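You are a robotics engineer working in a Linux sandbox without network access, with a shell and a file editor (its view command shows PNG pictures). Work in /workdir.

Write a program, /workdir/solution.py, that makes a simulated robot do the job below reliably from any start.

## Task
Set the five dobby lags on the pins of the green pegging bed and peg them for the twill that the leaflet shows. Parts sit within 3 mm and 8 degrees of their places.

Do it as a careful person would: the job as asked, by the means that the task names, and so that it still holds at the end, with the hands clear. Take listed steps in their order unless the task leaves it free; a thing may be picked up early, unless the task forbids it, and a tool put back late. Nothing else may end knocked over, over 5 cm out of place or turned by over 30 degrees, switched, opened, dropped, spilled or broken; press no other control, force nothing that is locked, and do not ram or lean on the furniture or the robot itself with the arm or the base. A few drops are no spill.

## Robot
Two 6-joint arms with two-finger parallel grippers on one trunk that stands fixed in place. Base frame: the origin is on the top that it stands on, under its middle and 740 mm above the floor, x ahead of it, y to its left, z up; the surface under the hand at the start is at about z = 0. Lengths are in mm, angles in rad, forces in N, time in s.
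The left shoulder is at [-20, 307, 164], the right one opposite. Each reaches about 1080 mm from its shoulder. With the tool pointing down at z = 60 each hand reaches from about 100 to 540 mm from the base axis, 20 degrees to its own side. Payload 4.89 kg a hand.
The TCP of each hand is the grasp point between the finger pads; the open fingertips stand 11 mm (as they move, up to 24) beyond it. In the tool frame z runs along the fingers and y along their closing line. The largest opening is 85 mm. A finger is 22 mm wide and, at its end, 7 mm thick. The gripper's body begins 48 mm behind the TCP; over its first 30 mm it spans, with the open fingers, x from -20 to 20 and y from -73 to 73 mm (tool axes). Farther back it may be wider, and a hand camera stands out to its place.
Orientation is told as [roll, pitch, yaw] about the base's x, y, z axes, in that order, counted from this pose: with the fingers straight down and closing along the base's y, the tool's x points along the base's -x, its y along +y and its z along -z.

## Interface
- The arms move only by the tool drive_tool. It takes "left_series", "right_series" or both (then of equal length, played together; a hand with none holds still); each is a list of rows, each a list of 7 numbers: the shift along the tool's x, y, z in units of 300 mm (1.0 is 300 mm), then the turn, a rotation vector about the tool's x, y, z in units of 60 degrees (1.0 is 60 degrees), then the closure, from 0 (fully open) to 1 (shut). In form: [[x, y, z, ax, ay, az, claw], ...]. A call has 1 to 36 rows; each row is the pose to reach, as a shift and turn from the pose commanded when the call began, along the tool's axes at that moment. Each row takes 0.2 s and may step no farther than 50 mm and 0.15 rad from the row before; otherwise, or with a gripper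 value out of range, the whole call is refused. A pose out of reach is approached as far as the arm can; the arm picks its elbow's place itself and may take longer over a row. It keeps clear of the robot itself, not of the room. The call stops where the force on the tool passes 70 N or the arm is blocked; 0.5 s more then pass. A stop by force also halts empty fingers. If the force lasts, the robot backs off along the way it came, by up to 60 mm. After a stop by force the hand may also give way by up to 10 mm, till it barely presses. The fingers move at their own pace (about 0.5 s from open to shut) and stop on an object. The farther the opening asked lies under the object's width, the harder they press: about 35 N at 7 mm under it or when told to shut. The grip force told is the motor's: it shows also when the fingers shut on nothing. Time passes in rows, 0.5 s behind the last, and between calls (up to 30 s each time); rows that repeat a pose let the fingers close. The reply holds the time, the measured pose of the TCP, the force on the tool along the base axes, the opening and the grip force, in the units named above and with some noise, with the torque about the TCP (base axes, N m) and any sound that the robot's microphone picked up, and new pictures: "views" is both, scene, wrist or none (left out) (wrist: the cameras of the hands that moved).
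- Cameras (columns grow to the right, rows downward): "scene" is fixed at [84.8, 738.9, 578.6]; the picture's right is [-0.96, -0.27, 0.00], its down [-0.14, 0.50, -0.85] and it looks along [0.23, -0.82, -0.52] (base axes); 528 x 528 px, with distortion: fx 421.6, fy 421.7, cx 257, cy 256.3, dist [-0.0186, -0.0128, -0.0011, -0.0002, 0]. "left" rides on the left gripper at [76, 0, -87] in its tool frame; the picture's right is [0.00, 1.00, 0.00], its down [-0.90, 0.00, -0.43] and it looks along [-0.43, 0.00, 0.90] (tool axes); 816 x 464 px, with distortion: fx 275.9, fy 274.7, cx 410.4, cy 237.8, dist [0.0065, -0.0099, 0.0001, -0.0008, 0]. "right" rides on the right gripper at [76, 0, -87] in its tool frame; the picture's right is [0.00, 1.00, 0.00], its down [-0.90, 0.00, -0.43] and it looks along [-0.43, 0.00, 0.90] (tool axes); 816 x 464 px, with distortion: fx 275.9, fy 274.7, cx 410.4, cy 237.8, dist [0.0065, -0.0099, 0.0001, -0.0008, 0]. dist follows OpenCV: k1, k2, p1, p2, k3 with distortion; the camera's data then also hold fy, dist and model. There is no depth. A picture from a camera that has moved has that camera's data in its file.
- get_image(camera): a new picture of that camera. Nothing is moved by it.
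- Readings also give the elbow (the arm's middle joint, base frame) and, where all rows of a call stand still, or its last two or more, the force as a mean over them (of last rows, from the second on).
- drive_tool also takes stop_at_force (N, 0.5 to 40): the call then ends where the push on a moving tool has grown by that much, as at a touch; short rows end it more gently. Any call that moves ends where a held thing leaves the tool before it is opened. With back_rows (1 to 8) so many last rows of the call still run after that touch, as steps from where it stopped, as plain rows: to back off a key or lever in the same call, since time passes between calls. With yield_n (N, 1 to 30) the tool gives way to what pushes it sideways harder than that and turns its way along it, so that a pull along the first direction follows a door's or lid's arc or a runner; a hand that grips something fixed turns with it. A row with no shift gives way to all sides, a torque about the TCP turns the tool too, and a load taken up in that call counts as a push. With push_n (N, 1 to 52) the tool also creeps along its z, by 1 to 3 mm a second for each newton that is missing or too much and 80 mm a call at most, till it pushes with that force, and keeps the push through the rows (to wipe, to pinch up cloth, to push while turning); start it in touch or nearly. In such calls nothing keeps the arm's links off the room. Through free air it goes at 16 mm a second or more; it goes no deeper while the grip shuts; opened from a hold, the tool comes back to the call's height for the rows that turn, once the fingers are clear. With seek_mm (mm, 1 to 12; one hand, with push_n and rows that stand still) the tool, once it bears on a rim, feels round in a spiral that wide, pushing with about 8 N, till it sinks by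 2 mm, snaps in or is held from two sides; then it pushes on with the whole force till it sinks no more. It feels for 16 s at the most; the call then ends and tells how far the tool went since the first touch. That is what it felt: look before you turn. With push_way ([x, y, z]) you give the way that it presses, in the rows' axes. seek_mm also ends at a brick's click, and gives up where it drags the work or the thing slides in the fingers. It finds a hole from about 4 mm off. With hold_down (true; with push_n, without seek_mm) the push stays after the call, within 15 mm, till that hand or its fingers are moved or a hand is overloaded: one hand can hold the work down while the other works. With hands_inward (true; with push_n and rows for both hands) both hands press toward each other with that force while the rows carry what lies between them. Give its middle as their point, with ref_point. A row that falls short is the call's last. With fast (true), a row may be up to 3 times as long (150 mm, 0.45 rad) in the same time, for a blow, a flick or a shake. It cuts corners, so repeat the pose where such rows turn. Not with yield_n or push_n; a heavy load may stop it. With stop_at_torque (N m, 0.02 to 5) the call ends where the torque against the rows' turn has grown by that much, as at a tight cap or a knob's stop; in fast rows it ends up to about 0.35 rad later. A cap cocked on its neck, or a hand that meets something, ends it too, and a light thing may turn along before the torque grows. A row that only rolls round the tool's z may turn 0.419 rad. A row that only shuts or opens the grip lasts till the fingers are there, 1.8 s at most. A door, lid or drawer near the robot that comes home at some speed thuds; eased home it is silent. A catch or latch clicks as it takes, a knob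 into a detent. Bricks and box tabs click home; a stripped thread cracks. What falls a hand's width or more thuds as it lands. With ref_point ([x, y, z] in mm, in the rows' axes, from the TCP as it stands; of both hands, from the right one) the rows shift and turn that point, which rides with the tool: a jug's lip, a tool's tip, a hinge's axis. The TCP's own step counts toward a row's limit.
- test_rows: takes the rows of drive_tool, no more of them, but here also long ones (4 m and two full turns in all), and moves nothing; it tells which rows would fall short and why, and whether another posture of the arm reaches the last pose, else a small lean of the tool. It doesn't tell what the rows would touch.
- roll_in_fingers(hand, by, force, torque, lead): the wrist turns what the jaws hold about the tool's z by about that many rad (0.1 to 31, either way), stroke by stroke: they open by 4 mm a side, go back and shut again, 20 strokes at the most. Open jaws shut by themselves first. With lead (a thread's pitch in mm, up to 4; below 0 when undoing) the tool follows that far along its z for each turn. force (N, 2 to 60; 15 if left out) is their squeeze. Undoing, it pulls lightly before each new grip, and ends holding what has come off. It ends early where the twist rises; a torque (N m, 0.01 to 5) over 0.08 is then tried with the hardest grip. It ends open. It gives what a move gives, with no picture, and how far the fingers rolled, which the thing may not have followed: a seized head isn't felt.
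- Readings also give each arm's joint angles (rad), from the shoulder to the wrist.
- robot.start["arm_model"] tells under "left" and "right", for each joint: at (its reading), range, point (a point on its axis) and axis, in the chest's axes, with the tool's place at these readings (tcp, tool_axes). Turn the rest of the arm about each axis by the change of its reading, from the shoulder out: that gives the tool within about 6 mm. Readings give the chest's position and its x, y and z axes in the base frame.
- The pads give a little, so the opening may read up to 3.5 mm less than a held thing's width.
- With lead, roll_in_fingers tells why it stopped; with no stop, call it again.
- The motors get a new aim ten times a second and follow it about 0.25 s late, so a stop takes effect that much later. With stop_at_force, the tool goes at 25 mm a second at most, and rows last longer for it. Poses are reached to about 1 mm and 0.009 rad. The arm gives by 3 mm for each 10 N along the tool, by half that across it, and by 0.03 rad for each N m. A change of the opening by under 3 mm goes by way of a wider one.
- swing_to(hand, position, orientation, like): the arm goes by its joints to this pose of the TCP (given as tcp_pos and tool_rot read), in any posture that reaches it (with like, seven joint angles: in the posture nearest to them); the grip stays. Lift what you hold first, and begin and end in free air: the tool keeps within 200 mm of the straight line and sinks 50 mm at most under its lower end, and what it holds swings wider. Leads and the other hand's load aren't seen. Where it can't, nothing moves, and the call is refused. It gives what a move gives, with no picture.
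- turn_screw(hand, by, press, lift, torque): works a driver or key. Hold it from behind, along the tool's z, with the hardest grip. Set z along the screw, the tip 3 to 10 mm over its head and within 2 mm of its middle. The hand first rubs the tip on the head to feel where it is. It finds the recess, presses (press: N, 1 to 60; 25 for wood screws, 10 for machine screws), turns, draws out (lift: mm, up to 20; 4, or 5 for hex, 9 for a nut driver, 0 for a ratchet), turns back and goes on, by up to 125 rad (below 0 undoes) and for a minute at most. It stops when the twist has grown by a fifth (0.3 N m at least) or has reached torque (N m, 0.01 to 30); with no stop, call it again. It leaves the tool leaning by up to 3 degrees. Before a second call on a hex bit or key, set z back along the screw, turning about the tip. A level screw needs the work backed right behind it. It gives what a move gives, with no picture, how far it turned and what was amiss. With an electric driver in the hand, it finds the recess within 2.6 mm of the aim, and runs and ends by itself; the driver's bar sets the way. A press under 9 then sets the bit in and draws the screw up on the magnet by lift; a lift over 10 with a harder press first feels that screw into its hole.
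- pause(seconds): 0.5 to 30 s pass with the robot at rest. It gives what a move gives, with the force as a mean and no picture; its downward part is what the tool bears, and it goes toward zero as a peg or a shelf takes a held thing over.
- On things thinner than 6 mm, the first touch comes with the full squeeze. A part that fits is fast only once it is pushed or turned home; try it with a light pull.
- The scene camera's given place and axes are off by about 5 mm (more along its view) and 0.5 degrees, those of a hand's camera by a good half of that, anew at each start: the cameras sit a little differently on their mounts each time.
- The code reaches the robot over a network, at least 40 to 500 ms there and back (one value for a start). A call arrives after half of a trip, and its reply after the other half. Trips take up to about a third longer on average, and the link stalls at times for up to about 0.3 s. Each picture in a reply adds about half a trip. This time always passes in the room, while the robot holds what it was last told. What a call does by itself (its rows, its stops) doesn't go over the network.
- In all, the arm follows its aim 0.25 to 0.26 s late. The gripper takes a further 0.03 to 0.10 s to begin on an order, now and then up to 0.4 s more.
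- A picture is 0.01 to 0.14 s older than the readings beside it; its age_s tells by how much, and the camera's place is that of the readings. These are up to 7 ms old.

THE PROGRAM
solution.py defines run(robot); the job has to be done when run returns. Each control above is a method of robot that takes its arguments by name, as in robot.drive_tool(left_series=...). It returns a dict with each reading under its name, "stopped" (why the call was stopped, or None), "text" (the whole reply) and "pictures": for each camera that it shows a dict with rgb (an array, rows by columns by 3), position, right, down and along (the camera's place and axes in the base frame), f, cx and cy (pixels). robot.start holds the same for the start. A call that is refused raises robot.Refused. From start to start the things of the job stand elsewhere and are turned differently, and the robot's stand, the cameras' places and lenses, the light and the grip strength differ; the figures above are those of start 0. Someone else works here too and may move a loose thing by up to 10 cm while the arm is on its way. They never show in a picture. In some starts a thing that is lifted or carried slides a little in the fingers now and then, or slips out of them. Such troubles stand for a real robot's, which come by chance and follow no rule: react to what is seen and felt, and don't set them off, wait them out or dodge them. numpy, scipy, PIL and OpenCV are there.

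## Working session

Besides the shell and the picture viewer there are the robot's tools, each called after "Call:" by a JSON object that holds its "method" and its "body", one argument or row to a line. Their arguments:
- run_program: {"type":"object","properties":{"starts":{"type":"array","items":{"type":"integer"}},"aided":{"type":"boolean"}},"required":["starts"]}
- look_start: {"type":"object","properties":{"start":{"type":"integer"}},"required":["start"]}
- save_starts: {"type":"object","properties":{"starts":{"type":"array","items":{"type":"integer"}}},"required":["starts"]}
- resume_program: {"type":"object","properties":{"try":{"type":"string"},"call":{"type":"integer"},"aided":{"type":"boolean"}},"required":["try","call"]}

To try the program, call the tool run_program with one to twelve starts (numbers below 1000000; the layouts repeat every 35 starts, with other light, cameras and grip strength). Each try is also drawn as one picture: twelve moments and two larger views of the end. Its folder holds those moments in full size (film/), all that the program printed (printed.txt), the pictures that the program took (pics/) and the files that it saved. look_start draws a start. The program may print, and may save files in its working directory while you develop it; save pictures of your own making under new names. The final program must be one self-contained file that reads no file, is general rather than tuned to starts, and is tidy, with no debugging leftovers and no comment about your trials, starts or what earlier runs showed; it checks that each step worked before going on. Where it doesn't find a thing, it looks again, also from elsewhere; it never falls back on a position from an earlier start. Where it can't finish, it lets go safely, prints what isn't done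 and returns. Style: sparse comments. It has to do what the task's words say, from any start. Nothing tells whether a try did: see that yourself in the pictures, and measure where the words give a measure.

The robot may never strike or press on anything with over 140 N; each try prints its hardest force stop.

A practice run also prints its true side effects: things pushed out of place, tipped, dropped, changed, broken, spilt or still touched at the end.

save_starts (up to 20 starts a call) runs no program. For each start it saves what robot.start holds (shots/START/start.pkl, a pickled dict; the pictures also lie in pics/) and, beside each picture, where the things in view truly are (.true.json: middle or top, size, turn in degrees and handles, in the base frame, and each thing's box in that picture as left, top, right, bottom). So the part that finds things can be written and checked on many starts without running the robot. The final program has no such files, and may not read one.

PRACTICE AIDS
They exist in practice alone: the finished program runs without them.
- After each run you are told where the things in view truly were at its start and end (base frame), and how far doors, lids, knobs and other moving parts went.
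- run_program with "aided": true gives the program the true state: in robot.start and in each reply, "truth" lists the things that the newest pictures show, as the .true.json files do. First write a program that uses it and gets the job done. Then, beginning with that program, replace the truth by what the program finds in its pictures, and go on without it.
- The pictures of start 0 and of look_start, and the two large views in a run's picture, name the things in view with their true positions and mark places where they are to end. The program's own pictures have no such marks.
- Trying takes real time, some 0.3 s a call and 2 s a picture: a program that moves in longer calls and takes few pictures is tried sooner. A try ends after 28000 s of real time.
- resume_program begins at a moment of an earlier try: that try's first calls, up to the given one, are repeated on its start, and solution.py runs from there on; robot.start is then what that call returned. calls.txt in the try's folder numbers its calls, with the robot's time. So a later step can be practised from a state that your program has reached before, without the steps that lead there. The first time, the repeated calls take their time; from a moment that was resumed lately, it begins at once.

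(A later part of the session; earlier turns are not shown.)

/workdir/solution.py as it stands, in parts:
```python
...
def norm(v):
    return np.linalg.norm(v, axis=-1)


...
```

View /workdir/tmp/o.png

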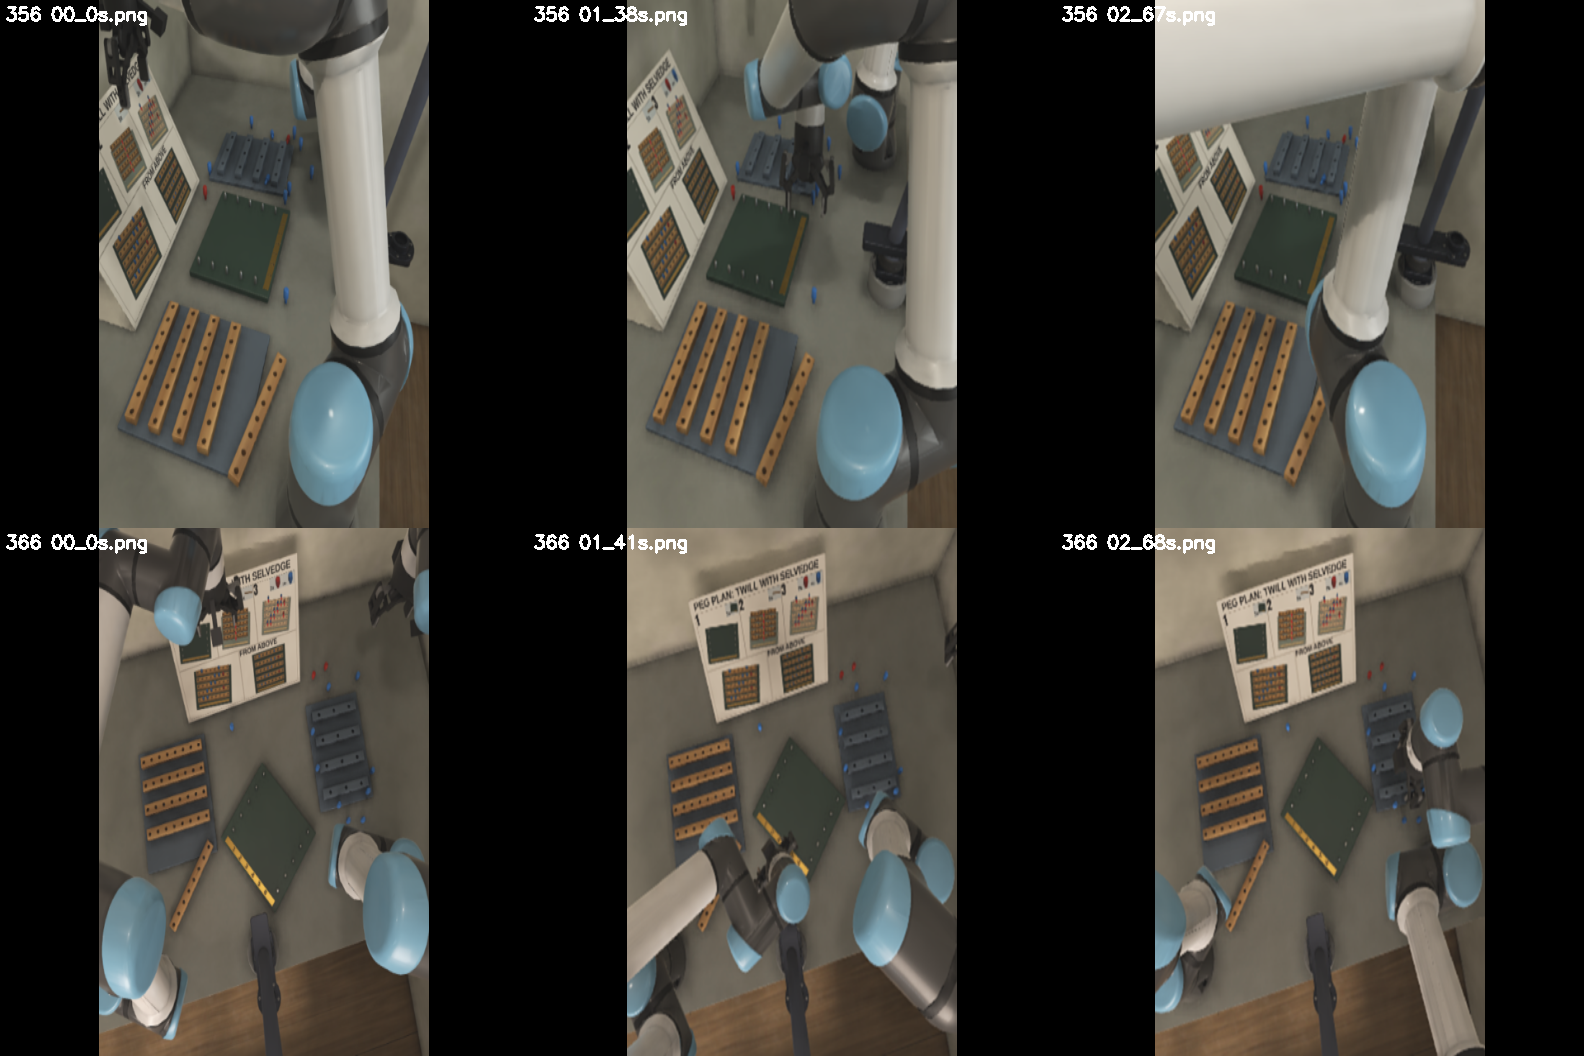

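```bash
cd /workdir && cat > tmp/measure.py <<'E'
import numpy as np
D={
374:("296 -2 160","278 -49 160,265 -87 160,321 63 160,293 -13 160,306 26 -20","265 -44,280 -8,331 -111,346 11,239 -35,225 -73,306 -18,386 39","212 -25,240 50"),
375:("245 90 -90","336 91 -90,215 89 -90,256 90 90,175 90 -90,295 90 -90","255 104,256 76,215 103,176 160,335 49,295 75,215 132,296 48","295 20,216 20"),
376:("367 89 -86","457 97 -86,298 83 -86,379 90 -86,337 88 -86,417 93 94","336 101,451 167,377 104,380 76,418 79,460 55,335 130,421 51","423 23,343 18"),
377:("318 49 0","318 20 180,318 -21 180,318 139 180,318 59 0,318 99 0","332 59,304 59,276 -20,248 -21,333 99,360 139,304 20,276 20","388 99,388 20"),
378:("345 -98 -90","355 -99 90,435 -99 -90,275 -98 -90,396 -98 -90,315 -98 90","355 -85,276 -29,436 -29,355 -113,396 -112,435 -142,316 -56,315 -84","315 -168,396 -168"),
379:("396 -110 179","396 -161 180,395 -201 179,397 -41 -1,397 -121 179,397 -82 179","467 -41,439 -41,383 -120,411 -82,354 -160,352 -200,383 -161,411 -121","327 -81,326 -160"),
380:("245 -10 -90","216 -10 -90,175 -10 -90,256 -10 90,336 -9 90,295 -10 -90","256 4,256 -24,175 32,217 32,296 -52,337 -51,296 -24,217 4","217 -80,295 -80"),
381:("379 3 -103","311 19 -103,390 1 -103,429 -9 -103,468 -18 -103,351 10 -103","419 -49,359 51,353 24,483 50,425 -22,327 88,393 14,458 -58","335 -58,414 -77"),
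382:("295 40 -90","226 40 -90,306 40 90,346 41 -90,266 40 -90,387 40 90","226 110,387 109,306 54,347 27,266 54,226 81,266 82,387 -3","346 -29,266 -30"),
383:("359 -94 -91","450 -96 89,331 -94 -91,370 -95 -91,411 -95 89,291 -93 -91","450 -138,451 -26,331 -80,370 -109,371 -81,291 -51,411 -108,410 -137","330 -164,410 -165"),
384:("298 170 -1","300 221 -1,299 181 179,300 261 179,296 100 179,298 141 179","341 219,226 102,256 141,312 180,283 141,314 220,342 260,284 181","369 219,368 139"),
385:("340 -125 -90","351 -126 90,311 -126 -90,391 -126 89,431 -126 -90,271 -125 90","431 -55,350 -140,391 -140,272 -83,391 -168,272 -55,430 -168","311 -196")}
A=lambda s:np.array([[float(v) for v in t.split()] for t in s.split(',')])
rows=-69.25+40*np.arange(5); hx=28*(np.arange(8)-3.5)
blue=np.array([(hx[h],rows[r]) for r,hs in enumerate([(1,2),(2,3),(3,4),(4,5),(1,5)]) for h in hs]); red=np.array([(hx[6],rows[1]),(hx[6],rows[3])])
for k,(b,l,pb,pr) in D.items():
    b=A(b)[0]; t=np.radians(b[2]); R=np.array([[np.cos(t),-np.sin(t)],[np.sin(t),np.cos(t)]])
    def off(P,G):
        d=np.linalg.norm(((P[:,:2]-b[:2])@R)[:,None]-G,axis=2); assert len(set(d.argmin(1)))==len(P); return d.min(1).max()
    L=A(l)
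    print(k,'lags %.1f mm %.0f deg, pegs %.1f mm'%(off(L,np.c_[0*rows,rows]),np.abs((L[:,2]-b[2]+90)%180-90).max(),max(off(A(pb),blue),off(A(pr),red))))
E
python3 tmp/measure.py; cmp solution.py runs/028_start385/solution.py && echo "solution.py is the tested file"
```

```text
374 lags 1.3 mm 0 deg, pegs 1.2 mm
375 lags 1.2 mm 0 deg, pegs 1.3 mm
376 lags 1.8 mm 0 deg, pegs 2.5 mm
377 lags 0.8 mm 0 deg, pegs 1.2 mm
378 lags 1.3 mm 0 deg, pegs 2.1 mm
379 lags 1.3 mm 1 deg, pegs 1.9 mm
380 lags 1.0 mm 0 deg, pegs 1.6 mm
381 lags 0.8 mm 0 deg, pegs 1.4 mm
382 lags 1.2 mm 0 deg, pegs 1.6 mm
383 lags 1.3 mm 0 deg, pegs 1.7 mm
384 lags 1.1 mm 0 deg, pegs 1.2 mm
385 lags 1.0 mm 1 deg, pegs 1.3 mm
solution.py is the tested file
```

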